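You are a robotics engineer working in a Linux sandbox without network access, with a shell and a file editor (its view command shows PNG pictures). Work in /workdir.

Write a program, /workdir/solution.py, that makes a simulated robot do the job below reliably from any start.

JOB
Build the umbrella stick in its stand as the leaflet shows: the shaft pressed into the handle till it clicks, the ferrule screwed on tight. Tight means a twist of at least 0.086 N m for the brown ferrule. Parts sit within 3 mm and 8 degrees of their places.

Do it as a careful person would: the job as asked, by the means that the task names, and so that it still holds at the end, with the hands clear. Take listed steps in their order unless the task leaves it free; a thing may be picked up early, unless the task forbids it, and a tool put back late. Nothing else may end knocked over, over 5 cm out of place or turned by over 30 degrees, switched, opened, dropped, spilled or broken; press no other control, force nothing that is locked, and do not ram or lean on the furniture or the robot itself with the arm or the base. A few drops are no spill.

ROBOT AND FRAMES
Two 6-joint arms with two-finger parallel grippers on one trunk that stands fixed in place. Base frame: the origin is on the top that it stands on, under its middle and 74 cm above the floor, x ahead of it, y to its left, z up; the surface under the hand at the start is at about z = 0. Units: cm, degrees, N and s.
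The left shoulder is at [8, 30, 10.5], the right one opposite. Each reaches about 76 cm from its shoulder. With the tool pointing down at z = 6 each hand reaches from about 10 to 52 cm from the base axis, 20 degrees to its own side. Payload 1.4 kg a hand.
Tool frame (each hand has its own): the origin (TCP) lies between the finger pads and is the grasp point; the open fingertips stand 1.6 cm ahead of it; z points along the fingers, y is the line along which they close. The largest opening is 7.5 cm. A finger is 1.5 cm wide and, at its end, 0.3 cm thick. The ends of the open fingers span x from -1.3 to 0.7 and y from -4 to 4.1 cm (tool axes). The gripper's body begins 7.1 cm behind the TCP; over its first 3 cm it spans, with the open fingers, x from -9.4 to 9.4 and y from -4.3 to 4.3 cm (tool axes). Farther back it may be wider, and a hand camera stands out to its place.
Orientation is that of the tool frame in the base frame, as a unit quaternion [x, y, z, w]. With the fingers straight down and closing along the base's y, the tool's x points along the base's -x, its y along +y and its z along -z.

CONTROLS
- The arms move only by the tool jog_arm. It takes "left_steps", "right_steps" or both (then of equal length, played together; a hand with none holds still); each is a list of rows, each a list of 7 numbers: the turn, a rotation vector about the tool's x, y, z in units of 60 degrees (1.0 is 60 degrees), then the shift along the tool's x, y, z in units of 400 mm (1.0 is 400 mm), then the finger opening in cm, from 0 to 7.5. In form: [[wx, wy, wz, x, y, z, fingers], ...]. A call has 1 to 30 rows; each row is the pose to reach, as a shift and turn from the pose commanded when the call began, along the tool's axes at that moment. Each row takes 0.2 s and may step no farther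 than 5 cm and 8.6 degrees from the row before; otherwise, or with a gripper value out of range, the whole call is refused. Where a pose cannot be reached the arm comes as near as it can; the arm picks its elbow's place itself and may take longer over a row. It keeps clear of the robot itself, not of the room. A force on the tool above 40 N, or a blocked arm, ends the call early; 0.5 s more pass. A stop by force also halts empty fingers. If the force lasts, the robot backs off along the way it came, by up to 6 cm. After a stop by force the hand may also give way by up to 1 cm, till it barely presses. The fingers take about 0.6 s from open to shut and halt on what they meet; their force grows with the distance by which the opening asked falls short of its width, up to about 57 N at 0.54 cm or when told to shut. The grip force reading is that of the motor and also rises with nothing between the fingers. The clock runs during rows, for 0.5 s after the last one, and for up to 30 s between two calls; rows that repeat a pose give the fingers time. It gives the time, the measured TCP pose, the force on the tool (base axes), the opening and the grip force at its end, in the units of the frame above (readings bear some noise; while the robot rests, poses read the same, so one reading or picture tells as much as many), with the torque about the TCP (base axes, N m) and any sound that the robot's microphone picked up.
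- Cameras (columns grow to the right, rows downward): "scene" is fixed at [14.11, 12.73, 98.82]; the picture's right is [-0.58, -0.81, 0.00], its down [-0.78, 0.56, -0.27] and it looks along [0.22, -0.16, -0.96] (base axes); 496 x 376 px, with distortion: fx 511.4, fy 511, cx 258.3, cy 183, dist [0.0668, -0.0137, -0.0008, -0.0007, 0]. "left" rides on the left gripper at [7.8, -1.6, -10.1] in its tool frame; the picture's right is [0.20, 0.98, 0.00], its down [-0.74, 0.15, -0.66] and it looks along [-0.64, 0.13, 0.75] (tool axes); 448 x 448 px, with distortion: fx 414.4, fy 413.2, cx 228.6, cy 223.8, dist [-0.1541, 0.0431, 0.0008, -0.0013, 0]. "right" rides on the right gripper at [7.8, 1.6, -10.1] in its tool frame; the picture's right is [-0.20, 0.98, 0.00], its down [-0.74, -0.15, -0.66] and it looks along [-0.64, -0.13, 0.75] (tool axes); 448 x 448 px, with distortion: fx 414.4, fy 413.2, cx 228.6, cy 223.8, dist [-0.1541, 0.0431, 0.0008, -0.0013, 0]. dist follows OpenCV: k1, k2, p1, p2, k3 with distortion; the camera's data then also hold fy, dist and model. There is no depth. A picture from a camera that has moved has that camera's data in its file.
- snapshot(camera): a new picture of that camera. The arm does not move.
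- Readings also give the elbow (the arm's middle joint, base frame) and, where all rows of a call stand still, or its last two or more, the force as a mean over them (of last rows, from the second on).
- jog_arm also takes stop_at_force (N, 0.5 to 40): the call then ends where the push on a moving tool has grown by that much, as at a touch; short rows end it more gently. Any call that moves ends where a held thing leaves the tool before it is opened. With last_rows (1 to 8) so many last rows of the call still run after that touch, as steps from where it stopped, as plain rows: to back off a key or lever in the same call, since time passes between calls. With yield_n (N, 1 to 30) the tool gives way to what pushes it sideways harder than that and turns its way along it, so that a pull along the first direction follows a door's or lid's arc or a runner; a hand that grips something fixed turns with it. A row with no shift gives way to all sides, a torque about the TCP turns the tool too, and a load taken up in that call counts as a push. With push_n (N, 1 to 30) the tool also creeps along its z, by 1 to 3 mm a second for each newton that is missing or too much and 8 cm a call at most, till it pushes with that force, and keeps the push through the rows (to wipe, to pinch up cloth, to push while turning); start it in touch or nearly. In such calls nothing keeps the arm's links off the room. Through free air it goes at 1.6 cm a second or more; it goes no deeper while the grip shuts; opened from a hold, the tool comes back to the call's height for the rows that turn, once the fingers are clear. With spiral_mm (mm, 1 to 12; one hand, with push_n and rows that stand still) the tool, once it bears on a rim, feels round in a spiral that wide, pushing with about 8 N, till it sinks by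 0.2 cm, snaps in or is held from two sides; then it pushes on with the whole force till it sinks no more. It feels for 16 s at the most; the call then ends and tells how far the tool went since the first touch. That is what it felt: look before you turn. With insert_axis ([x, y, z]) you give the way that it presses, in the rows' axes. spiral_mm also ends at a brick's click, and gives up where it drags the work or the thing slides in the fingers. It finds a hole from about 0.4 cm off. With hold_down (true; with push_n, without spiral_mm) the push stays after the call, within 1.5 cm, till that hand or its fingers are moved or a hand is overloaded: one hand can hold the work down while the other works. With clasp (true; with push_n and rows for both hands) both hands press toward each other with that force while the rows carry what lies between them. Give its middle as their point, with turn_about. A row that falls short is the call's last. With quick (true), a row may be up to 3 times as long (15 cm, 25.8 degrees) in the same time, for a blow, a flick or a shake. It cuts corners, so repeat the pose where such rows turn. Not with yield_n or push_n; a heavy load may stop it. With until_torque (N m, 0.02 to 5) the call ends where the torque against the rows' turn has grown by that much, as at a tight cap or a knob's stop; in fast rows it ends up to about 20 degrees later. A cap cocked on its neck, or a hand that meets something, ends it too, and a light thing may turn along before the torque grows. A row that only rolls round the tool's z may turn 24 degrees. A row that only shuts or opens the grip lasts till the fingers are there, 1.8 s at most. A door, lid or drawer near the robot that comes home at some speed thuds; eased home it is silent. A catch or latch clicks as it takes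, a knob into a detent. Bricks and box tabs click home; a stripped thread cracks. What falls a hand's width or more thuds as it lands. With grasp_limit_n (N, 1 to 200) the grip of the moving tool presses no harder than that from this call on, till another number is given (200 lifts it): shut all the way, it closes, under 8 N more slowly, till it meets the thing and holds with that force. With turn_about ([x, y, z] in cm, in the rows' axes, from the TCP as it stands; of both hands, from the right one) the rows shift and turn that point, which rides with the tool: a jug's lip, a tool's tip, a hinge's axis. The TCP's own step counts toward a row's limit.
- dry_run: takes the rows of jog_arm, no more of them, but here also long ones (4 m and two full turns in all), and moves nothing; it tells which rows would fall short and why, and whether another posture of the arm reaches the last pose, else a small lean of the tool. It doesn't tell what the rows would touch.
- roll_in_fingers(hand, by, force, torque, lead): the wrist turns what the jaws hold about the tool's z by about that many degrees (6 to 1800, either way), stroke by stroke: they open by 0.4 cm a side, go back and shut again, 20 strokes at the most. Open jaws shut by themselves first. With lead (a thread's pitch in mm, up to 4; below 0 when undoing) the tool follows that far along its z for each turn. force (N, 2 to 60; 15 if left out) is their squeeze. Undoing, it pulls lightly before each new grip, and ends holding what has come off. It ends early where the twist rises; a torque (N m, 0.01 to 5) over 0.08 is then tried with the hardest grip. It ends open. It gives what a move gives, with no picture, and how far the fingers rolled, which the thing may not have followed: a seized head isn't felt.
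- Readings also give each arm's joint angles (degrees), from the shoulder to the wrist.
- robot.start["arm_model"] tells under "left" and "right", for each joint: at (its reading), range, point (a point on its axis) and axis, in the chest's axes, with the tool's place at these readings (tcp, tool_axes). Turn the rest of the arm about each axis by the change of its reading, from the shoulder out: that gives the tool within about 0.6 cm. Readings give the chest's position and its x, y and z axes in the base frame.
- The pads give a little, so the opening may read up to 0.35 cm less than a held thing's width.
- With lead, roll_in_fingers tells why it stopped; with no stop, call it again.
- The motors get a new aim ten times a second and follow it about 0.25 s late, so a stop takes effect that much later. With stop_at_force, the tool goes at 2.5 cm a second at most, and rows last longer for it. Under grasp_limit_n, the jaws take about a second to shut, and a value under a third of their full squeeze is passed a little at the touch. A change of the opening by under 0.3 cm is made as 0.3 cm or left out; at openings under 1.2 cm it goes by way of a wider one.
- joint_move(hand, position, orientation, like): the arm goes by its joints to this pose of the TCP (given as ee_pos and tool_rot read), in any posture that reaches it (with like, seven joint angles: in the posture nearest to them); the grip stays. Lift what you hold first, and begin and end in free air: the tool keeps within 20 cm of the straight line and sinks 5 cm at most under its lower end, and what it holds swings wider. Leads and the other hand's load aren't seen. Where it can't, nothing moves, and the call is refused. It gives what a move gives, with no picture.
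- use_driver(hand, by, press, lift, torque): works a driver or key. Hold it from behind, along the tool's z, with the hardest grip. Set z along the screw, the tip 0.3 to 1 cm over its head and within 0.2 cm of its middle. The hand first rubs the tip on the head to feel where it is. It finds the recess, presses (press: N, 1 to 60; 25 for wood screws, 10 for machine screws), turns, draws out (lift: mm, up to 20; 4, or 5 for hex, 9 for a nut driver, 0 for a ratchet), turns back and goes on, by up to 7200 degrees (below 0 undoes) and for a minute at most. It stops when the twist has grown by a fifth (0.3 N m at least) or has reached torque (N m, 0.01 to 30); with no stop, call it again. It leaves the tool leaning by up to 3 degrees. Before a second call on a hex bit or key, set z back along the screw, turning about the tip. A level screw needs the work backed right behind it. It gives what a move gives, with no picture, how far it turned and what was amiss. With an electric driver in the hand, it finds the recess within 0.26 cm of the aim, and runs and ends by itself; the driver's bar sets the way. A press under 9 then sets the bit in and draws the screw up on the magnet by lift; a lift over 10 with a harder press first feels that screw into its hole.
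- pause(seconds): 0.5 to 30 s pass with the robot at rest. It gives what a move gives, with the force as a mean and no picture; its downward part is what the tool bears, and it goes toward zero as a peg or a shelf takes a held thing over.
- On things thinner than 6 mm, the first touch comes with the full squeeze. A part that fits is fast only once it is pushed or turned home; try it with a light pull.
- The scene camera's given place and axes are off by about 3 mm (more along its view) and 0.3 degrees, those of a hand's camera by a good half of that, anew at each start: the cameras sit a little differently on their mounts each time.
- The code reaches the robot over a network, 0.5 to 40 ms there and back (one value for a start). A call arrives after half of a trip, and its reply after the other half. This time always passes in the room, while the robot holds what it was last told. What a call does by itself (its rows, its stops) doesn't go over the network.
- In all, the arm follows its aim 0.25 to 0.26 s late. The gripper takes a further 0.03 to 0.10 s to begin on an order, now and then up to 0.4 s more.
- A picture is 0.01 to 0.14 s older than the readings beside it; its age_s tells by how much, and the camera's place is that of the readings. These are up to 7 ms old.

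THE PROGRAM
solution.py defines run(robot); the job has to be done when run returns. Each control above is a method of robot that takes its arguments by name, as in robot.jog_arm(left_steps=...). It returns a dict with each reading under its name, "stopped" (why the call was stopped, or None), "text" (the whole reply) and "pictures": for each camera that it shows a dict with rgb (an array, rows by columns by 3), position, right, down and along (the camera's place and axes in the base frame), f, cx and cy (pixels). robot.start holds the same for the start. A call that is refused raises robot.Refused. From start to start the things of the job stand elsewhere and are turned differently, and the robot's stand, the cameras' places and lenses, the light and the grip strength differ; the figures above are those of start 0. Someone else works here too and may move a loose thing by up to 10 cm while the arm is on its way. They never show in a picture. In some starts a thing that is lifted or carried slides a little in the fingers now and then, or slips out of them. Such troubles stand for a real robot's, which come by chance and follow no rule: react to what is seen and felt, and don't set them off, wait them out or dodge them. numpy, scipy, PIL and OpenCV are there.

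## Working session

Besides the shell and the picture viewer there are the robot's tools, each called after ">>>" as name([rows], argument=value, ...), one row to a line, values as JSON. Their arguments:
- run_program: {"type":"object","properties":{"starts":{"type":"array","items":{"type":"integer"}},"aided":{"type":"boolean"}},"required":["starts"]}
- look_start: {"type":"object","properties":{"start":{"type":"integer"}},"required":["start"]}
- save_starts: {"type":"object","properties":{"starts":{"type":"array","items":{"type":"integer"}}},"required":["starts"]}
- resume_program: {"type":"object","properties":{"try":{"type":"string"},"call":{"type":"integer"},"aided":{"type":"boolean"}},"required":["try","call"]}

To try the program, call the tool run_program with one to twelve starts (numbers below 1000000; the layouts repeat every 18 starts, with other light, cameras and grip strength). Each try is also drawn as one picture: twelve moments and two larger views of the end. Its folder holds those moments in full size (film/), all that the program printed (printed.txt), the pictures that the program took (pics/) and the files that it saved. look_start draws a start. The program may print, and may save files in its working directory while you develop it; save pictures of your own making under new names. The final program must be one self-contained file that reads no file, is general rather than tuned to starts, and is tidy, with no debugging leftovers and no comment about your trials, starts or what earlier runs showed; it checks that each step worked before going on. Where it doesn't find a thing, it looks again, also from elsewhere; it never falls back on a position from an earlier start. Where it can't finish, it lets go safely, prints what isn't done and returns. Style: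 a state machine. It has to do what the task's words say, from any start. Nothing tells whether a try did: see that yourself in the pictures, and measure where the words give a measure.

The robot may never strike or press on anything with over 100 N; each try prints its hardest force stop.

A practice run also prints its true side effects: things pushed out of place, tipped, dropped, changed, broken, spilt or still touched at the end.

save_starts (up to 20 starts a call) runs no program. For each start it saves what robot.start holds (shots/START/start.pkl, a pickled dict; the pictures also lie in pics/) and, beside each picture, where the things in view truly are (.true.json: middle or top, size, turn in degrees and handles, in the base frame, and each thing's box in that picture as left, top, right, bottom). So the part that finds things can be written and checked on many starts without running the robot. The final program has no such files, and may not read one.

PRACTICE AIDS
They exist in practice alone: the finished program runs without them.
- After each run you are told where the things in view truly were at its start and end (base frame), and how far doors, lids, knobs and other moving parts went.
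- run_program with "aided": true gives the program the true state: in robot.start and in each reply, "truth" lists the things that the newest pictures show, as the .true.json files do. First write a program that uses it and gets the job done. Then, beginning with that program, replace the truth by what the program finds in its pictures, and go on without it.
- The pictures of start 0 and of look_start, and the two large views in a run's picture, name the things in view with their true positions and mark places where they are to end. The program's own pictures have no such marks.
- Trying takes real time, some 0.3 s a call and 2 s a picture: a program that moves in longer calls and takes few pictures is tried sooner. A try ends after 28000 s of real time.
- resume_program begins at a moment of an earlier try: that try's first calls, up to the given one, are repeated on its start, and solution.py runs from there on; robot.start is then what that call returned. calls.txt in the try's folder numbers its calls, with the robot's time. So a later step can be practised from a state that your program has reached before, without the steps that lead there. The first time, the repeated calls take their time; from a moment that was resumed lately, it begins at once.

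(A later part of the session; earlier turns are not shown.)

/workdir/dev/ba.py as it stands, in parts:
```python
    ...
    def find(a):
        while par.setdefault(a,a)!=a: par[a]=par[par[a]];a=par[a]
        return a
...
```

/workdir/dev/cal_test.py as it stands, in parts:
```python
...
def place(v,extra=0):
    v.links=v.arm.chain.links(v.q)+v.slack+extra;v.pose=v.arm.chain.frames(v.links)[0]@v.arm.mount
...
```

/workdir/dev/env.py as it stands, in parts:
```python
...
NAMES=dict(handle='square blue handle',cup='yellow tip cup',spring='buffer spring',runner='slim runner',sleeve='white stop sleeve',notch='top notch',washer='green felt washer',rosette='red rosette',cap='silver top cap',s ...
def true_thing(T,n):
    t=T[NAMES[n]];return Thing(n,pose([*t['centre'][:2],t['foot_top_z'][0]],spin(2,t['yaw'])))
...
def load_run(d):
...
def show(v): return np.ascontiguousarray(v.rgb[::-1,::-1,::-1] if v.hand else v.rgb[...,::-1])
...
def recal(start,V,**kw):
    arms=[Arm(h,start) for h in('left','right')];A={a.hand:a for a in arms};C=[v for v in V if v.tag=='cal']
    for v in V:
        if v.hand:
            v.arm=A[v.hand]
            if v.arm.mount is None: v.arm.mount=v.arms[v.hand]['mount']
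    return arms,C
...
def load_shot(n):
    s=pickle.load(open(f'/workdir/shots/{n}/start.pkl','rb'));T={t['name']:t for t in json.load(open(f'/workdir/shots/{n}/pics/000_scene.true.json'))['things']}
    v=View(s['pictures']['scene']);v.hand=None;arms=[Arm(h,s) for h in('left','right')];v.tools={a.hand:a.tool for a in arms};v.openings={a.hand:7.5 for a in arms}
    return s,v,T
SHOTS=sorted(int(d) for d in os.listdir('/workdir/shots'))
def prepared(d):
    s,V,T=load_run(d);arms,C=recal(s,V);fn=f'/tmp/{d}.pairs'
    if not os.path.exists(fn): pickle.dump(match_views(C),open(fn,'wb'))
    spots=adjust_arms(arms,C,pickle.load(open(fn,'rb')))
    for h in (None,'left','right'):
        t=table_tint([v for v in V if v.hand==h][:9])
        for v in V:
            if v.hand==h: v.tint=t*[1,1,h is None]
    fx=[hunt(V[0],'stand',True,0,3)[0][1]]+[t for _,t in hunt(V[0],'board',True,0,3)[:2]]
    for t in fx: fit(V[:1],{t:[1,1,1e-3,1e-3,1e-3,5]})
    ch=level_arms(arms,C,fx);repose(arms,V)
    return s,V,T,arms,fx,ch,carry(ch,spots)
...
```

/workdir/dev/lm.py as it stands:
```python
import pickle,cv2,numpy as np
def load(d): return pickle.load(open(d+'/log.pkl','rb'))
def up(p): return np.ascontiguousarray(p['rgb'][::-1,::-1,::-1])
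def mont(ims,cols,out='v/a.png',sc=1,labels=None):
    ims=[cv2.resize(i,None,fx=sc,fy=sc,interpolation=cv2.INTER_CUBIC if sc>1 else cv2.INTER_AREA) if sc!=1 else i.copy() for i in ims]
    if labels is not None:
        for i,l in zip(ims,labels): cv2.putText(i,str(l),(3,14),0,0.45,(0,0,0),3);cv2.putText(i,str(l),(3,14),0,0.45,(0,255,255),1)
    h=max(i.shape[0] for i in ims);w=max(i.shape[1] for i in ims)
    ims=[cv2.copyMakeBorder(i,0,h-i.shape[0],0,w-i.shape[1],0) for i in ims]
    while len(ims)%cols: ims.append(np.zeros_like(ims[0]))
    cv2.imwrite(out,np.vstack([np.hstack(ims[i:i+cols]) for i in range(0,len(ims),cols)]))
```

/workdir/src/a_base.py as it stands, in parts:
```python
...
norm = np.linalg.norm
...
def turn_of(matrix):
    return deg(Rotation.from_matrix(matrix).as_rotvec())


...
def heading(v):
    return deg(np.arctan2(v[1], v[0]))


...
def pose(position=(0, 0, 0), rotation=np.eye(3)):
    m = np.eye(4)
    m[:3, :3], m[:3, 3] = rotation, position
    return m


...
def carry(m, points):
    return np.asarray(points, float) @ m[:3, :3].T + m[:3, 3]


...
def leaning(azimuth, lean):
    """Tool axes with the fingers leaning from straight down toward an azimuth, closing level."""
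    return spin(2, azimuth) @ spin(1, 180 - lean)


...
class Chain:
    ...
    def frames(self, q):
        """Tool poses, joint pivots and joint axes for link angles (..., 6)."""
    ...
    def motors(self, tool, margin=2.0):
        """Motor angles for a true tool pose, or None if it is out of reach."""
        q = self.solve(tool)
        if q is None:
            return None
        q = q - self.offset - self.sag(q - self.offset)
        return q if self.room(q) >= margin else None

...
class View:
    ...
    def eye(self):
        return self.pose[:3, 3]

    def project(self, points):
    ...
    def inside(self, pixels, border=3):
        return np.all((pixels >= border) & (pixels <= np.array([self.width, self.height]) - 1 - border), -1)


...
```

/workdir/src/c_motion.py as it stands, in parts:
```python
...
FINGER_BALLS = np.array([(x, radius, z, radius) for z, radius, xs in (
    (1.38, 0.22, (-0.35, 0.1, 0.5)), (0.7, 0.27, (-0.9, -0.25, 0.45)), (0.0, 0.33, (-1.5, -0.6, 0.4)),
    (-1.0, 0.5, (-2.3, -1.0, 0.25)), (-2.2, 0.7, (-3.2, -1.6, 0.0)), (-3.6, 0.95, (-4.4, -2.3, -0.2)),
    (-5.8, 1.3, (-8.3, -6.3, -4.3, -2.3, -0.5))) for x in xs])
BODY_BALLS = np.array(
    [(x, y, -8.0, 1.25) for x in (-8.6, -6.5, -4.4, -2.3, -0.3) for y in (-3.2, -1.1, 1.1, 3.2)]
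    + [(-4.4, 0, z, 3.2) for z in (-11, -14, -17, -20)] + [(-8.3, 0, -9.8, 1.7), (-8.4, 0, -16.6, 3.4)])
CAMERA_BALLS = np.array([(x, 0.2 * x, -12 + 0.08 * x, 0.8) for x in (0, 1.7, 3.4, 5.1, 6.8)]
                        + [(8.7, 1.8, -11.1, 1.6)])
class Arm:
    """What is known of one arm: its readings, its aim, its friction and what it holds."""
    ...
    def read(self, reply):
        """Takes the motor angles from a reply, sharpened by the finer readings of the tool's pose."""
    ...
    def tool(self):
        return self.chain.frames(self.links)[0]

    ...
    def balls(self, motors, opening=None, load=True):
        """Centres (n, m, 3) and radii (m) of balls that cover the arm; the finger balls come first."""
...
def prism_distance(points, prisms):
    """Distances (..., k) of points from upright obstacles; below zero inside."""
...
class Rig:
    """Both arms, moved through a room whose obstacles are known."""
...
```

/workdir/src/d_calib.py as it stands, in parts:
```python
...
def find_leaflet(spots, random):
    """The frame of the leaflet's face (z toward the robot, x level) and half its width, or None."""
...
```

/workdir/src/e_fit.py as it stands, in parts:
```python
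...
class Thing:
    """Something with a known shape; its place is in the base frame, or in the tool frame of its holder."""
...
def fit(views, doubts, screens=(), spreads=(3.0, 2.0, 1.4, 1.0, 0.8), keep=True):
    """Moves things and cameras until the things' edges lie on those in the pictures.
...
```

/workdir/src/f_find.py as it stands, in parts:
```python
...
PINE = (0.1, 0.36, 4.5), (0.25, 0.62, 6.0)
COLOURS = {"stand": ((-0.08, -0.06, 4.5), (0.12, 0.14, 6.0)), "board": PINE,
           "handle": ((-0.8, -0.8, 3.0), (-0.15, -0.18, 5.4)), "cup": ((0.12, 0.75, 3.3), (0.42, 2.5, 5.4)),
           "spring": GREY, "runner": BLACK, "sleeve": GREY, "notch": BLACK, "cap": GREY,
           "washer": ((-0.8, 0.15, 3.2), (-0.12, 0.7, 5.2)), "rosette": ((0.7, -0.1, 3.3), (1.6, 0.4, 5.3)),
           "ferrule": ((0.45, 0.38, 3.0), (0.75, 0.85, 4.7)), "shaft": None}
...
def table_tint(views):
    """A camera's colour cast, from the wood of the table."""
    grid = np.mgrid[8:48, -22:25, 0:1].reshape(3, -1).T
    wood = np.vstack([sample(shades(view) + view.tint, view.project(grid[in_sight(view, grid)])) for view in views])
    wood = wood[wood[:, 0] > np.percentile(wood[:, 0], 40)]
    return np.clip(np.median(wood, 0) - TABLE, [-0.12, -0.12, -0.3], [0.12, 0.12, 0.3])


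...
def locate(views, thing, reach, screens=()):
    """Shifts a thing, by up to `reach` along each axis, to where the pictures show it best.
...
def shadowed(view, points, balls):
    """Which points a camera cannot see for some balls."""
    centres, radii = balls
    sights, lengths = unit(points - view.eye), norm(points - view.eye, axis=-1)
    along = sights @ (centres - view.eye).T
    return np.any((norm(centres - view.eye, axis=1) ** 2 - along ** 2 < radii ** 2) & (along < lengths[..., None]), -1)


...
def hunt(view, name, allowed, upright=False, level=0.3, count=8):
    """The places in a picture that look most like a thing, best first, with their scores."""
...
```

```bash
cd /workdir && cat > /tmp/a.py <<'E'
exec(open('/workdir/dev/env.py').read())
rows=[]
for d in ('010_start7','010_start13','010_start14','010_start17'):
    s,V,X=load_run(d)
    class R: start=s
    rig=Rig(R)
    for i,(h,q,qo,t) in enumerate(X['dry']):
        arm=rig.right;rig.left.q=qo;arm.opening=7.5
        c,r=arm.balls(q);D=prism_distance(c,rig.obstacles['robot'])[0]-r[:,None];D[-8:,2:4]=np.inf
        k=np.unravel_index(D.argmin(),D.shape)
        th,tr=rig.left.balls(qo);B=norm(c[0][:,None]-th[0],axis=2)-r[:,None]-tr;kb=np.unravel_index(B.argmin(),B.shape)
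        why='ok' if 'every' in t else t[t.find('(row 1:')+8:].split(';')[0][-22:]+' '+t.split('short by')[1][:8]
        rows.append((i>=25,D.min() if i<25 else B.min(),k if i<25 else kb,why,c[0][k[0]].round(0),q.round(0),arm.chain.tool(q)[:3,3].round(0)))
for r in sorted(rows,key=lambda r:(r[0],r[1])):
    if r[3]!='ok' or r[1]<1.5: print(int(r[0]),'%.1f'%r[1],[int(x) for x in r[2]],r[3],r[4] if not r[0] else '',r[5],r[6])
print(sum(r[3]=='ok' for r in rows),len(rows), len(FINGER_BALLS),len(BODY_BALLS),len(CAMERA_BALLS))
s,V,X=load_run('010_start7')
mont([show(v) for v in V],6,sc=.6)
E
python3 /tmp/a.py
```

```text
0 -0.8 [11, 0] ok [5. 1. 8.] [ 83.  12. 103.  58.  90.   4.] [10.  0.  7.]
0 -0.6 [17, 0] ok [4. 5. 8.] [ 85.  13. 107.  50.  96.  32.] [8. 2. 5.]
0 -0.6 [77, 1] ok [ 3. -3. 13.] [ 86.   5. 110.  34. 105.  25.] [11.  7.  9.]
0 -0.6 [77, 3]  meet the robot's body  11.6 cm [  1. -26.  16.] [ 42. -41. 146.  70.  92.  21.] [ 11. -24.   6.]
0 -0.5 [45, 3]  meet the robot's body  9.7 cm  [ 12. -30.  15.] [ 53. -55. 141.  84.  90.   0.] [  9. -27.   9.]
0 -0.4 [77, 3]  meet the robot's body  7.4 cm  [ 13. -30.  12.] [ 15. -52. 145.  48.  56. -35.] [ 21. -19.  12.]
0 -0.4 [77, 3]  meet the robot's body  17.2 cm [  2. -25.   7.] [ 93. -69. 159.  46. 124.  30.] [ 12. -15.   7.]
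0 -0.2 [77, 3]  meet the robot's body  8.9 cm  [ 11. -25.  10.] [ 32. -58. 152.  33.  84.  -4.] [ 23. -18.  11.]
0 -0.2 [21, 1] ok [ 4.  1. 15.] [ 78. -10. 134.   6.  62. -22.] [7. 6. 9.]
0 -0.1 [77, 3]  meet the robot's body  14.9 cm [  8. -23.  11.] [ 75. -41. 146.  38.  79. -15.] [  9. -10.   8.]
0 -0.1 [77, 3]  meet the robot's body  14.0 cm [ 10. -25.  16.] [ 88. -26. 137.  61.  86. -28.] [  7. -15.   7.]
0 -0.0 [22, 0] ok [ 7. -1.  8.] [ 79. -17. 152.  -8.  95.   4.] [13.  1.  4.]
0 -0.0 [5, 0] ok [ 6. -1.  8.] [ 81.  -3. 116.  46.  88.  -6.] [10. -1.  9.]
0 0.0 [77, 3]  meet the robot's body  11.0 cm [  8. -23.   8.] [ 49. -54. 156.  33.  99.   9.] [ 20. -16.   7.]
0 0.1 [40, 3]  meet the robot's body  3.6 cm  [ 12. -31.  15.] [ 39. -63. 136.  83.  91.   2.] [ 11. -26.  12.]
0 0.1 [22, 3]  meet the robot's body  9.9 cm  [ 12. -27.   9.] [ -29.  -35.  153.   74.   35. -105.] [ 18. -24.   6.]
0 0.2 [77, 3] ok [ 12. -26.  16.] [ 33. -38. 136.  47.  82. -12.] [ 23. -17.  12.]
0 0.3 [77, 3]  meet the robot's body  14.4 cm [ 10. -24.   8.] [ 39. -39. 154.  28.  90.  -0.] [ 22. -17.   4.]
0 0.3 [45, 3]  meet the robot's body  3.5 cm  [ 11. -25.  12.] [ 79. -42. 146.  70. 130.  82.] [ 15. -21.   7.]
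0 0.4 [3, 0] ok [ 6. -3.  8.] [ 81.  -3. 114.  55.  87. -13.] [10. -3.  9.]
0 0.4 [77, 3] ok [  7. -24.  17.] [ 47. -40. 135.  56.  96.  10.] [ 19. -18.  11.]
0 0.4 [22, 0] ok [7. 3. 6.] [ 80.   4. 129.  17.  98.  13.] [13.  3.  1.]
0 0.5 [8, 0] ok [7. 1. 8.] [ 82. -18. 136.  18.  92.   2.] [11.  1.  9.]
0 0.6 [77, 3]  meet the robot's body  13.2 cm [  2. -31.  17.] [ 85. -46. 140.  72.  92.  10.] [  7. -21.   8.]
0 0.6 [9, 0] ok [7. 0. 8.] [ 78.  -5. 123.  37.  83. -17.] [12. -1.  6.]
0 0.6 [77, 3]  meet the robot's body  13.8 cm [  5. -22.   9.] [ 86. -28. 147.  34.  89.  -2.] [  7. -10.   3.]
0 0.8 [22, 1] ok [ 5. -0. 14.] [ 84. -16. 131.  23.  97.   8.] [11.  2. 10.]
0 1.2 [12, 0] ok [ 4. -6.  9.] [ 84. -14. 128.  56.  92.  15.] [  8. -10.   7.]
0 1.2 [20, 1] ok [ 5. -2. 18.] [ 92. -32. 142.  25. 113.  21.] [10. -3. 11.]
0 1.4 [77, 3] ok [ 13. -25.  13.] [ 18. -16. 138.  47.  90.   2.] [ 24. -24.   3.]
0 1.4 [18, 1] ok [ 6.  1. 19.] [ 72. -12. 125.  38.  68. -34.] [12. -1. 10.]
0 1.4 [84, 1] ok [ 9. -3. 36.] [85. 14. 90. 57. 87. -9.] [ 9.  7. 11.]
0 1.5 [77, 0] ok [ 6. -7.  1.] [ 81.  -5. 149.  -7. 126.  33.] [19. -1.  1.]
0 1.5 [77, 3]  meet the robot's body  15.0 cm [ 15. -31.   6.] [ 15. -45. 156.  36.  52. -44.] [ 21. -18.   5.]
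0 1.7 [77, 3]  meet the robot's body  13.2 cm [ 10. -22.  16.] [ 83. -16. 132.  57.  87. -22.] [  9. -12.   6.]
0 1.8 [15, 0]  meet the robot's body  18.7 cm [ 7. -4.  9.] [ 72. -24. 147.  23.  80. -16.] [12. -6.  4.]
0 1.8 [69, 3]  meet the robot's body  12.8 cm [ 16. -31.  17.] [ -3. -47. 170.   1.  75. -10.] [ 29. -28.   3.]
0 1.9 [77, 3]  meet the robot's body  8.5 cm  [ 14. -27.  14.] [ 65. -29. 139.  57.  79. -42.] [ 13. -15.   6.]
0 2.2 [77, 3]  meet the robot's body  10.7 cm [ 13. -24.   8.] [ 31. -31. 150.  26.  87.  -4.] [ 25. -18.   4.]
0 2.8 [0, 0]  meet the robot's body  18.5 cm [ 6. -7.  8.] [ 61. -43. 151.  27.  56. -30.] [10. -7.  9.]
0 3.1 [77, 3] (1 is at the shoulder)  17.7 cm [  2. -27.  20.] [ 85. -36. 132.  72.  93.  13.] [  7. -18.  11.]
0 3.4 [20, 0]  meet the robot's body  16.2 cm [10. -3.  8.] [ 71. -22. 162. -12.  91.   1.] [15. -3.  1.]
0 3.9 [77, 3]  meet the robot's body  18.2 cm [ 11. -20.   6.] [ 63. -40. 157.  12.  76. -12.] [15. -6.  6.]
0 4.5 [77, 3]  meet the robot's body  1.8 cm  [  7. -18.   6.] [ 66. -46. 159.  22. 117.  25.] [ 20. -13.   5.]
1 0.5 [18, 41] ok  [ 22. -17. 108.  45.  54. -32.] [ 32. -11.  22.]
1 0.6 [42, 41] ok  [ 55. -12.  87.  70.  92.   3.] [23. -7. 26.]
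1 0.6 [15, 44] ok  [ 46. -30. 122.  28.  85.  -3.] [27. -6. 22.]
1 0.6 [41, 36] ok  [ 71. -19. 123.  35. 110.  22.] [20. -2. 14.]
1 0.7 [41, 42] ok  [ 70.  -9.  91.  72. 109.  36.] [19. -5. 22.]
1 0.9 [46, 41] ok  [ 57. -20. 107.  57.  95.   7.] [21. -8. 20.]
1 0.9 [48, 40] ok  [ 58. -24. 132.  22.  97.   6.] [24. -4. 13.]
1 1.0 [18, 32] ok  [ 30.  -8. 112.  41.  67. -29.] [ 33. -10.  15.]
1 1.0 [19, 35] ok  [ 35. -15. 111.  43.  84.  -7.] [ 32. -11.  17.]
1 1.0 [18, 45] ok  [ 61. -26. 118.  49. 107.  20.] [22. -8. 18.]
1 1.1 [18, 34] uld meet the other arm  1.0 cm   [ 42. -17. 117.  50.  84. -10.] [ 26. -11.  14.]
1 1.3 [41, 41] ok  [ 56. -19.  94.  67.  85.  -6.] [20. -7. 26.]
1 1.4 [18, 42] ok  [ 40. -22. 107.  52.  78. -13.] [ 27. -10.  23.]
1 1.4 [15, 43] ok  [ 38. -19. 100.  56.  76. -15.] [27. -9. 25.]
1 1.4 [18, 35] ok  [ 28. -13. 117.  33.  66. -24.] [34. -9. 16.]
1 1.4 [18, 23] ok  [ 30. -13. 122.  39.  65. -33.] [ 30. -11.  12.]
1 1.5 [18, 42] ok  [ 50. -33. 118.  42. 105.  12.] [ 27. -11.  23.]
1 1.5 [71, 41] ok  [ 37. -10. 114.  37.  91.   1.] [ 33. -10.  14.]
1 11.4 [18, 40]  meet the robot's body  4.1 cm   [ 60. -64. 150.  36. 111.  13.] [ 20. -16.  14.]
173 200 23 26 6
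```

View /workdir/v/a.png

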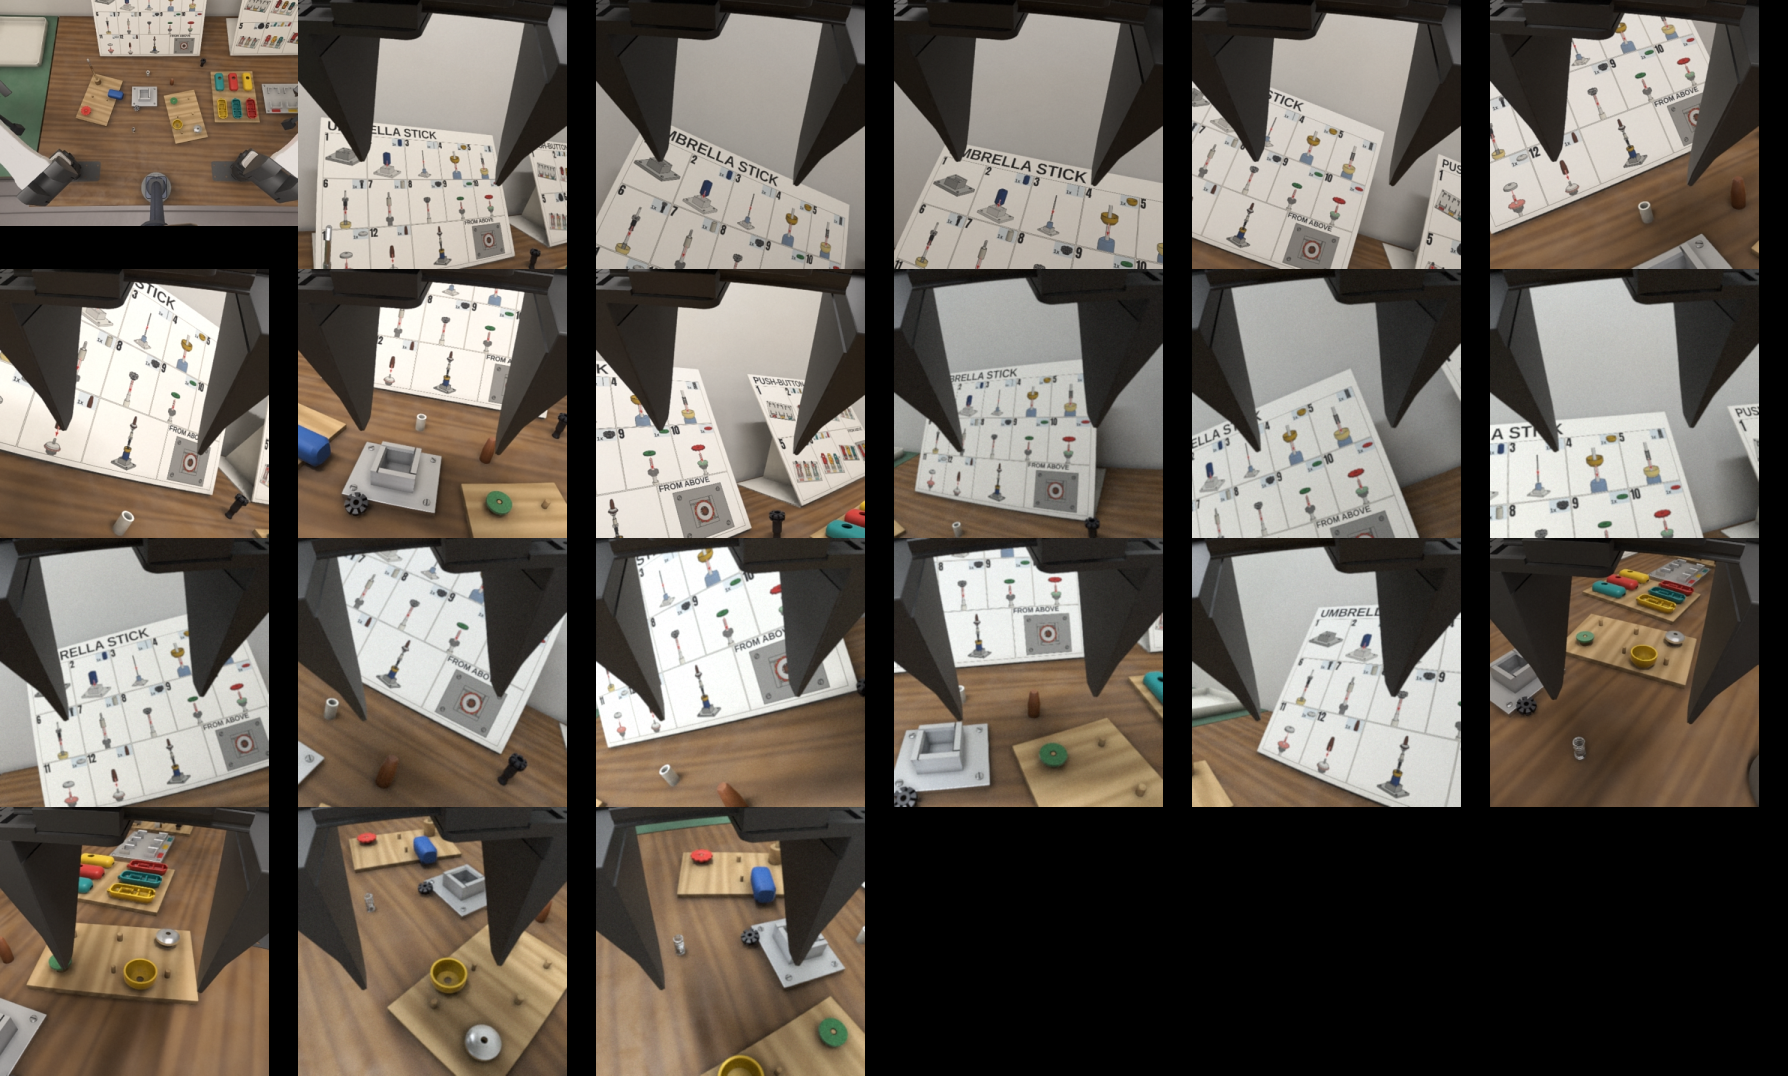

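```bash
cd /workdir && cat > /tmp/a.py <<'E'
exec(open('/workdir/dev/env.py').read())
rows=[]
for d in ('010_start7','010_start13','010_start14','010_start17'):
    s,V,X=load_run(d)
    class R: start=s
    rig=Rig(R)
    for i,(h,q,qo,t) in enumerate(X['dry']):
        arm=rig.right;T,p,ax=arm.nominal.frames(q);b=arm.chain.base
        f=lambda x:(np.hypot(*(x-b)[:2]).round(1),x[2].round(0))
        why='ok' if 'every' in t else ('PATH' if 'another posture' in t else 'END')+t.split('short by')[1][:6]
        rows.append((norm(p[4]-p[1]),why,f(p[3]),f(p[4]),f(carry(T,[-8.4,0,-16.6])),f(carry(T,[-4.4,0,-8])),q.round(0)))
for r in sorted(rows,key=lambda r:r[0])[:50]: print('%.1f'%r[0],r[1],*[np.array(x) for x in r[2:]])
print([ (round(r[0],1),r[1]) for r in sorted(rows,key=lambda r:r[0])[50:] if r[1]!='ok'])
E
python3 /tmp/a.py
```

```text
11.2 END 17.2  [ 1.8 26. ] [ 6.9 21. ] [ 8.8 24. ] [12.9 15. ] [ 93. -69. 159.  46. 124.  30.]
11.4 END 9.9 c [11.3 26. ] [ 9.8 19. ] [ 9.7 22. ] [11.2 14. ] [ -29.  -35.  153.   74.   35. -105.]
11.9 PATH 12.8  [ 6.5 20. ] [12.6 16. ] [14.7 19. ] [19.6 11. ] [ -3. -47. 170.   1.  75. -10.]
13.8 PATH 15.0  [ 8.3 26. ] [12.3 20. ] [14. 23.] [16.9 14. ] [ 15. -45. 156.  36.  52. -44.]
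14.5 END 1.8 c [ 8. 25.] [13.3 20. ] [15.4 23. ] [19.1 14. ] [ 66. -46. 159.  22. 117.  25.]
14.6 END 11.0  [ 5.8 27. ] [11.1 22. ] [13.8 25. ] [17.3 16. ] [ 49. -54. 156.  33.  99.   9.]
14.7 END 3.5 c [ 9.5 30. ] [10.2 23. ] [11. 25.] [12.2 16. ] [ 79. -42. 146.  70. 130.  82.]
14.9 ok [ 8.2 25. ] [13.5 20. ] [15.3 23. ] [19.2 15. ] [ 51. -45. 158.  22. 124.  29.]
14.9 END 11.6  [ 9.8 30. ] [10.5 23. ] [14.3 23. ] [11.4 14. ] [ 42. -41. 146.  70.  92.  21.]
15.8 END 14.4  [10.1 26. ] [14.6 20. ] [17.8 23. ] [19.8 13. ] [ 39. -39. 154.  28.  90.  -0.]
16.1 END 9.7 c [ 4.5 33. ] [ 5.8 26. ] [ 9.7 27. ] [ 7.4 18. ] [ 53. -55. 141.  84.  90.   0.]
16.4 END 8.9 c [ 4.4 29. ] [10.4 25. ] [12.8 28. ] [17.4 19. ] [ 32. -58. 152.  33.  84.  -4.]
16.5 ok [12.7 25. ] [16.4 19. ] [18.9 21. ] [20.7 12. ] [ 87. -30. 153.  26. 113.  34.]
16.6 PATH 18.2  [ 9.7 25. ] [15.4 20. ] [17.8 23. ] [22. 15.] [ 63. -40. 157.  12.  76. -12.]
16.8 END 4.1 c [ 2.1 30. ] [ 8.4 26. ] [10.3 30. ] [15.6 22. ] [ 60. -64. 150.  36. 111.  13.]
17.0 PATH 16.2  [12.5 20. ] [18.3 15. ] [20.8 19. ] [25. 10.] [ 71. -22. 162. -12.  91.   1.]
17.1 END 13.2  [ 8. 33.] [ 9.7 26. ] [13.5 27. ] [11.7 17. ] [ 85. -46. 140.  72.  92.  10.]
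17.2 ok [ 8. 31.] [11.9 25. ] [13. 28.] [16.2 20. ] [ 51. -46. 145.  50. 138.  52.]
17.4 PATH 18.5  [ 9.2 28. ] [14.5 23. ] [16.2 26. ] [20.1 18. ] [ 61. -43. 151.  27.  56. -30.]
17.6 ok [ 9.8 32. ] [11.6 25. ] [14.4 27. ] [13.9 17. ] [ 60. -41. 140.  66. 105.  47.]
17.7 END 7.4 c [ 6. 32.] [10.7 26. ] [12.6 29. ] [16. 20.] [ 15. -52. 145.  48.  56. -35.]
17.8 ok [ 9.2 32. ] [12.2 25. ] [13.1 28. ] [15.9 20. ] [-31. -43. 142.  57.  40. -61.]
18.1 END 14.9  [10. 30.] [14.4 24. ] [17.4 26. ] [19.5 17. ] [ 75. -41. 146.  38.  79. -15.]
18.1 END 13.8  [13.9 27. ] [17.2 20. ] [20.8 22. ] [21. 13.] [ 86. -28. 147.  34.  89.  -2.]
18.1 PATH 10.7  [12.7 27. ] [17. 21.] [20.3 23. ] [22.1 14. ] [ 31. -31. 150.  26.  87.  -4.]
18.4 END 3.6 c [ 0. 36.] [ 3.1 29. ] [ 6.7 31. ] [ 6.7 21. ] [ 39. -63. 136.  83.  91.   2.]
18.7 ok [14.4 27. ] [18. 20.] [21.2 22. ] [22.1 13. ] [ 13. -26. 147.  30. 102.  22.]
19.0 ok [12. 31.] [15.4 24. ] [17.2 27. ] [19.3 18. ] [103. -35. 142.  45. 125.  48.]
19.1 PATH 8.5 c [14.4 31. ] [16. 24.] [19. 25.] [17.9 15. ] [ 65. -29. 139.  57.  79. -42.]
19.5 ok [ 7. 31.] [13.1 26. ] [15.3 30. ] [20.1 22. ] [ 61. -49. 146.  28. 101.   7.]
19.5 ok [14.9 30. ] [16.8 23. ] [18.7 25. ] [19.1 16. ] [ 43. -27. 139.  53.  66. -59.]
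19.6 ok [14.2 31. ] [16.4 24. ] [19.3 25. ] [18.9 16. ] [  1. -29. 139.  53.  76. -40.]
19.8 ok [ 6. 34.] [10.9 28. ] [12.8 31. ] [16.4 23. ] [ 20. -51. 140.  49.  56. -33.]
19.8 PATH 14.0  [15.5 31. ] [16.6 24. ] [20.2 24. ] [17.8 15. ] [ 88. -26. 137.  61.  86. -28.]
19.8 PATH 18.7  [15.2 26. ] [19.3 20. ] [22.5 22. ] [24.1 13. ] [ 72. -24. 147.  23.  80. -16.]
19.9 ok [ 7.2 32. ] [12.8 27. ] [15.1 30. ] [19.2 22. ] [ 72. -48. 143.  36. 107.  14.]
20.4 ok [13.2 29. ] [18.1 23. ] [21. 26.] [23.7 17. ] [ 42. -31. 145.  25.  82. -10.]
20.5 ok [14.6 28. ] [18.8 22. ] [22. 25.] [23.7 15. ] [ 50. -27. 144.  29.  97.   9.]
20.7 ok [ 9.7 32. ] [14.7 27. ] [17.6 30. ] [20.5 21. ] [ 55. -41. 140.  39.  98.   9.]
20.7 PATH 17.7  [11.7 35. ] [13.2 28. ] [17. 29.] [15. 20.] [ 85. -36. 132.  72.  93.  13.]
20.7 ok [18.6 28. ] [20. 21.] [24. 22.] [21.8 12. ] [ 18. -16. 138.  47.  90.   2.]
20.9 ok [12.1 31. ] [17. 25.] [19.8 28. ] [22.6 19. ] [ 27. -35. 142.  31.  76. -15.]
20.9 ok [11.2 30. ] [16.8 25. ] [19.3 28. ] [23.3 20. ] [ 72. -37. 144.  24.  80.  -9.]
21.1 ok [15.8 23. ] [21.7 18. ] [24.1 21. ] [28.5 13. ] [ 79. -17. 152.  -8.  95.   4.]
21.2 ok [10.1 35. ] [13.6 28. ] [17.1 30. ] [17.8 21. ] [ 47. -40. 135.  56.  96.  10.]
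21.2 ok [ 6.9 35. ] [12. 29.] [14.4 32. ] [17.8 23. ] [ 73. -48. 137.  47. 113.  23.]
21.4 ok [10.7 29. ] [17.1 26. ] [19. 29.] [24.3 21. ] [ 58. -39. 146.  13. 105.   9.]
21.4 ok [ 9.7 32. ] [15.3 27. ] [17.9 30. ] [21.8 22. ] [ 45. -41. 141.  31.  95.   4.]
21.6 ok [ 7.7 33. ] [13.5 29. ] [14.8 32. ] [19.4 25. ] [ 64. -46. 140.  35. 132.  28.]
21.6 ok [13. 33.] [16.6 26. ] [18.1 29. ] [20.7 21. ] [ 26. -33. 136.  47.  50. -49.]
[(np.float64(22.3), 'PATH 13.2 '), (np.float64(29.5), 'END 1.0 c')]
```

```bash
cd /workdir && python3 - <<'E'
import re
s=open('dev/env.py').read()
s=s.replace("fx=[hunt(V[0],'stand',True,0,3)[0][1]]+[t for _,t in hunt(V[0],'board',True,0,3)[:2]]","ok=lambda p:(p[:,0]<50)&(abs(p[:,1])<32)\n    fx=[hunt(V[0],'stand',ok,True,0,3)[0][1]]+[t for _,t in hunt(V[0],'board',ok,True,0,3)[:2]]")
s=s.replace("s,V,T=load_run(d);arms,C=recal(s,V);fn","s,V,T=load_run(d);T=T.get('T',T);arms,C=recal(s,V);fn")
open('dev/env.py','w').write(s)
E
cat > /tmp/a.py <<'E'
exec(open('/workdir/dev/env.py').read())
for d in ('009_start1','009_start2','010_start7','010_start13','010_start14','010_start17'):
    t0=time.time();s,V,T,arms,fx,ch,spots=prepared(d)
    print(d,'%.0fs'%(time.time()-t0),turn_of(ch[:3,:3]),ch[:3,3],[np.r_[f.place[:2,3],heading(f.place[:3,0])].round(1) for f in fx])
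    L=find_leaflet(spots,np.random.default_rng(0));print('  leaflet',L[0][:3,3],L[0][:3,2],L[1].round(1))
    out=[]
    for n in('handle','cup','washer','rosette','cap','sleeve','ferrule'):
        t=true_thing(T,n);p0=t.place[:3,3].copy();U=[v for v in V if v.hand and norm(v.eye-p0)<42]
        sc,U=locate(U,t,(1,1,1))
        if len(U)>1 and sc>.4: fit(U,{t:[1,1,1,.01,.01,5]});out.append(f'{n[:4]}{len(U)} {t.place[:3,3]-p0}')
    print('  ',*out)
E
python3 /tmp/a.py; python3 -c "
import json;print(json.load(open('/workdir/shots/7/pics/000_scene.true.json'))['things'][0])"
```

```text
009_start1 3s [ 0.01 -1.33  1.04] [-0.1   0.06 -0.2 ] [array([34.9,  4.6,  0.2]), array([28.9, 21.7,  6.3]), array([ 30.6, -13.2, 173.9])]
  leaflet [60.77 -3.84 13.29] [-0.87  0.    0.5 ] 32.9
   hand25 [-0.16  0.2   0.12] cup18 [-0.09  0.12  0.13] wash8 [-0.19  0.16  0.17] rose2 [-0.15  0.28 -0.04] slee4 [-0.19  0.22  0.07] ferr14 [-0.23  0.19  0.19]
009_start2 3s [-0.08 -0.69  1.02] [-0.67 -0.02 -0.  ] [array([34.2,  4.5,  0.3]), array([ 34.3, -10.4,   0.2]), array([ 26.2,  18.6, 174.1])]
  leaflet [60.31 -3.51 13.16] [-0.86 -0.    0.5 ] 32.8
   hand15 [-0.82  0.24  0.02] cup19 [-0.74  0.17  0.07] wash11 [-0.83  0.06  0.15] rose4 [-0.9   0.13  0.31] cap4 [-0.76  0.03  0.22] slee4 [-0.77  0.13  0.1 ] ferr6 [-0.76  0.14  0.21]
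010_start7 9s [-0.4  -3.03  2.55] [-0.55 -0.02 -1.11] [array([34.9,  4.6,  0. ]), array([ 26.7, -11.2,  12. ]), array([ 33.9,  22.2, 164.3])]
  leaflet [60.05 -6.63 14.04] [-0.88 -0.    0.47] 33.8
   cup4 [-0.21  0.35 -0.32] wash5 [-0.38  0.15  0.15] cap3 [-0.13  0.23 -0.51] slee7 [-0.39  0.16  0.61] ferr7 [-0.41  0.21  0.43]
010_start13 8s [-0.08 -0.39  0.62] [-0.51 -0.45  0.02] [array([29.7, -0.7,  0. ]), array([29.7, 14.4, -0.1]), array([ 31.7, -16.2,   3. ])]
  leaflet [55.73 -0.66 14.04] [-0.86 -0.    0.51] 23.5
   cup5 [-0.09 -0.16 -0.16] wash2 [-0.46  0.01  0.25] rose2 [-0.1  -0.19  0.03] cap2 [ 0.04 -0.3   0.02] ferr5 [ 0.01 -0.23 -0.22]
010_start14 8s [-2.87 -0.92 -0.72] [ 0.91 -0.52 -0.21] [array([35.6,  3.8,  0.2]), array([ 37.4, -14.1, 175.4]), array([33.6, 23.6, 16.1])]
  leaflet [59.39 -1.71 13.8 ] [-0.86 -0.02  0.5 ] 24.0
   hand6 [ 0.75 -0.62 -0.28] wash5 [ 0.75 -0.67  0.4 ] cap3 [ 0.84 -0.73  0.53] slee8 [ 0.77 -0.67  0.03] ferr2 [ 0.71 -1.06  0.96]
010_start17 7s [-0.27 -1.    1.18] [-0.74  0.06 -0.02] [array([29.3,  4.6,  0. ]), array([30.4, -8.8,  9. ]), array([ 33.1,  22.7, 165.4])]
  leaflet [54.47  5.75 12.83] [-0.86 -0.    0.5 ] 23.8
   hand2 [-0.64  0.17 -0.21] cup3 [-0.52  0.28 -0.06] wash6 [-0.61  0.19 -0.  ] cap4 [-0.42  0.16 -0.08] slee4 [-0.54  0.28 -0.1 ] ferr6 [-0.67  0.22  0.02]
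{'name': 'square blue handle', 'centre': [34.9, 15.6, 2.4], 'size': [3.0, 3.0, 5.6], 'yaw': 165.0, 'tilt': 90, 'foot_top_z': [0.9, 3.9], 'box': [179, 149, 206, 167]}
```

```bash
cd /workdir && cat > /tmp/a.py <<'E'
exec(open('/workdir/dev/env.py').read())
grid=np.mgrid[10:50:2,-26:35:2,0:1].reshape(3,-1).T
for n in SHOTS:
    s,v,T=load_shot(n);arms=[Arm(h,s) for h in('left','right')];o=[]
    for arm in arms:
        r=[]
        for x,y,z,az,lean in ((22,44,26,45,30),(8,52,24,90,30),(0,48,24,114,30),(30,40,18,25,20)):
            q=arm.chain.motors(pose([x,-y*arm.chain.side,z],leaning(-az*arm.chain.side,lean)))
            c,rr=arm.balls(q);p=arm.chain.frames(q)[1];r.append((int(shadowed(v,grid,(c[0],rr)).sum()),int(norm(p[4]-p[1]))))
        o.append(r)
    print(n,v.eye.round(0),int((~v.inside(v.project(grid))).sum()),[x[0] for x in o[0]],[x[0] for x in o[1]],'maxx %.0f'%max(t['centre'][0] for k,t in T.items() if k in NAMES.values()),[t['centre'][:2] for k,t in T.items() if 'leaflet' in k or k=='shell board'])
print(o)
E
python3 /tmp/a.py
```

```text
0 [14. 13. 99.] 22 [0, 0, 22, 2] [0, 0, 0, 0] maxx 49 [[35.0, -31.0]]
1 [15.  2. 99.] 0 [0, 0, 17, 1] [0, 0, 4, 0] maxx 49 [[35.0, -31.0]]
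2 [15. -4. 98.] 0 [0, 0, 13, 0] [0, 0, 8, 0] maxx 50 [[35.0, -31.0]]
3 [-9.  5. 93.] 0 [7, 39, 70, 6] [0, 0, 6, 0] maxx 45 [[30.0, -36.0]]
4 [ -6. -17.  99.] 0 [1, 3, 20, 0] [3, 30, 57, 0] maxx 49 [[35.0, -31.0]]
5 [ 10.  -4. 102.] 0 [0, 2, 21, 1] [0, 0, 13, 0] maxx 43 [[35.0, -31.0]]
6 [ -1.  -8. 133.] 0 [2, 13, 36, 3] [0, 9, 29, 0] maxx 49 [[35.0, -36.0]]
7 [-6.  1. 94.] 0 [3, 27, 55, 5] [0, 3, 16, 0] maxx 49 [[35.0, -31.0]]
8 [ -3. -18.  96.] 1 [0, 1, 13, 0] [2, 27, 57, 0] maxx 48 [[35.0, -31.0]]
9 [  7.  -3. 101.] 0 [1, 5, 27, 1] [0, 1, 16, 0] maxx 49 [[35.0, -36.0]]
10 [-4.  8. 94.] 0 [5, 35, 68, 6] [0, 0, 3, 0] maxx 50 [[35.0, -31.0]]
11 [  3. -10. 100.] 0 [1, 5, 25, 1] [0, 9, 32, 0] maxx 43 [[30.0, -36.0]]
12 [-14. -37.  90.] 12 [0, 0, 0, 0] [95, 116, 136, 78] maxx 50 [[35.0, -31.0]]
13 [ 9.  2. 99.] 0 [1, 6, 30, 1] [0, 0, 8, 0] maxx 43 [[30.0, -36.0]]
14 [13. -6. 95.] 0 [0, 0, 15, 0] [0, 0, 11, 0] maxx 46 [[35.0, -31.0]]
15 [-11.  -2.  93.] 0 [5, 27, 54, 4] [0, 8, 22, 0] maxx 44 [[30.0, -36.0]]
16 [ 3. -5. 97.] 0 [1, 8, 31, 1] [0, 3, 21, 0] maxx 42 [[30.0, -36.0]]
17 [ 5.  2. 96.] 0 [1, 11, 37, 2] [0, 0, 9, 0] maxx 41 [[30.0, -31.0]]
25 [  6. -26.  94.] 0 [0, 0, 0, 0] [0, 17, 49, 1] maxx 49 [[35.0, -31.0]]
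31 [ 5.  9. 97.] 0 [2, 17, 45, 3] [0, 0, 2, 0] maxx 43 [[30.0, -36.0]]
32 [  7. -16.  92.] 0 [0, 0, 7, 0] [0, 8, 32, 0] maxx 46 [[35.0, -31.0]]
43 [10. 12. 98.] 0 [2, 7, 32, 2] [0, 0, 0, 0] maxx 49 [[35.0, -31.0]]
49 [-7. -8. 94.] 0 [2, 13, 36, 2] [0, 15, 37, 0] maxx 43 [[30.0, -36.0]]
50 [ -1.  -9. 127.] 0 [2, 12, 33, 3] [0, 11, 32, 0] maxx 46 [[35.0, -31.0]]
1004 [ -6. -41.  75.] 3 [0, 0, 0, 0] [182, 171, 194, 156] maxx 46 [[35.0, -31.0]]
2013 [ 5.  3. 98.] 0 [2, 13, 39, 3] [0, 0, 9, 0] maxx 44 [[30.0, -36.0]]
[[(2, 35), (13, 34), (39, 32), (3, 33)], [(0, 35), (0, 34), (9, 32), (0, 33)]]
```

```bash
cd /workdir && cat > /tmp/a.py <<'E'
exec(open('/workdir/dev/env.py').read())
COLOURS['holder']=PINE
PEGS=np.array([(x,y,.9) for x in(-6.5,0,6.5) for y in(-3,3)])
ok=lambda p:(p[:,0]<50)&(abs(p[:,1])<32)
L=[(n,)+load_shot(n)[1:] for n in SHOTS]
for d in ('009_start1','009_start2','010_start7','010_start13','010_start14','010_start17'):
    s,V,T=load_run(d);L.append((d,V[0],T.get('T',T)))
for n,v,T in L:
    v.tint=table_tint([v]);B=hunt(v,'board',ok,True,0,4)
    sc=[round(float(b[0]),2) for b in B];B=[t for _,t in B[:2]]
    for t in B: fit([v],{t:[1,1,1e-3,1e-3,1e-3,5]})
    o=[]
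    for b in B:
        for p in carry(b.place,PEGS):
            h=Thing('holder',pose(p));a=locate([v],h,(.3,.3,0))[0];c=locate([v],Thing('shaft',h.place),(.2,.2,0))[0]
            o.append((a,c,norm(p[:2]-T['short shaft']['centre'][:2])<2))
    o=np.array(o);print(n,sc,'true',o[o[:,2]>0,:2].ravel(),'others',o[o[:,2]==0,:2].max(0),'rank',[(o[:,k]>o[o[:,2]>0,k].max(initial=0)).sum() for k in(0,1)], (o[:,0]*o[:,1]>(o[:,0]*o[:,1])[o[:,2]>0].max(initial=0)).sum())
E
python3 /tmp/a.py | sed 's/np.int64//g'
```

```text
0 [0.44, 0.41] true [0.14 0.53] others [0.13 0.47] rank [(0), (0)] 0
1 [0.43, 0.41] true [0.16 0.46] others [0.09 0.34] rank [(0), (0)] 0
2 [0.46, 0.38] true [0.14 0.48] others [0.09 0.29] rank [(0), (0)] 0
3 [0.44, 0.42] true [0.17 0.4 ] others [0.11 0.29] rank [(0), (0)] 0
4 [0.46, 0.38] true [0. 0.] others [0.15 0.36] rank [(11), (11)] 11
5 [0.48, 0.44] true [0.15 0.54] others [0.1  0.34] rank [(0), (0)] 0
6 [0.52, 0.37] true [0.16 0.5 ] others [0.09 0.38] rank [(0), (0)] 0
7 [0.3, 0.29] true [0.14 0.43] others [0.19 0.27] rank [(3), (0)] 0
8 [0.48, 0.45] true [0.14 0.41] others [0.11 0.44] rank [(0), (1)] 0
9 [0.51, 0.26] true [0.25 0.52] others [0.08 0.51] rank [(0), (0)] 0
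10 [0.36, 0.36] true [0.12 0.5 ] others [0.15 0.3 ] rank [(1), (0)] 0
11 [0.39, 0.38] true [0.16 0.46] others [0.12 0.31] rank [(0), (0)] 0
12 [0.34, 0.32] true [0.06 0.  ] others [0.22 0.33] rank [(9), (11)] 11
13 [0.47, 0.36] true [0.13 0.54] others [0.11 0.48] rank [(0), (0)] 0
14 [0.53, 0.47] true [0.11 0.33] others [0.08 0.28] rank [(0), (0)] 0
15 [0.35, 0.34] true [0.15 0.48] others [0.12 0.34] rank [(0), (0)] 0
16 [0.44, 0.44] true [0.14 0.48] others [0.09 0.42] rank [(0), (0)] 0
17 [0.43, 0.31] true [0.17 0.41] others [0.16 0.36] rank [(0), (0)] 0
25 [0.33, 0.3] true [0.15 0.41] others [0.18 0.56] rank [(5), (1)] 1
31 [0.48, 0.38] true [0.15 0.55] others [0.11 0.35] rank [(0), (0)] 0
32 [0.47, 0.45] true [0.14 0.4 ] others [0.1  0.28] rank [(0), (0)] 0
43 [0.3, 0.28] true [0.15 0.45] others [0.19 0.39] rank [(2), (0)] 0
49 [0.46, 0.36] true [0.18 0.41] others [0.1  0.29] rank [(0), (0)] 0
50 [0.46, 0.44] true [0.13 0.42] others [0.09 0.33] rank [(0), (0)] 0
1004 [0.41, 0.1] true [0.16 0.48] others [0.16 0.3 ] rank [(1), (0)] 0
2013 [0.44, 0.43] true [0.14 0.56] others [0.09 0.39] rank [(0), (0)] 0
009_start1 [0.43, 0.41] true [0.15 0.46] others [0.09 0.38] rank [(0), (0)] 0
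009_start2 [0.46, 0.38] true [0.15 0.51] others [0.09 0.3 ] rank [(0), (0)] 0
010_start7 [0.29, 0.26] true [0.14 0.44] others [0.18 0.27] rank [(3), (0)] 0
010_start13 [0.46, 0.37] true [0.14 0.52] others [0.11 0.46] rank [(0), (0)] 0
010_start14 [0.49, 0.45] true [0.12 0.49] others [0.08 0.29] rank [(0), (0)] 0
010_start17 [0.42, 0.33] true [0.14 0.51] others [0.16 0.37] rank [(1), (0)] 0
```

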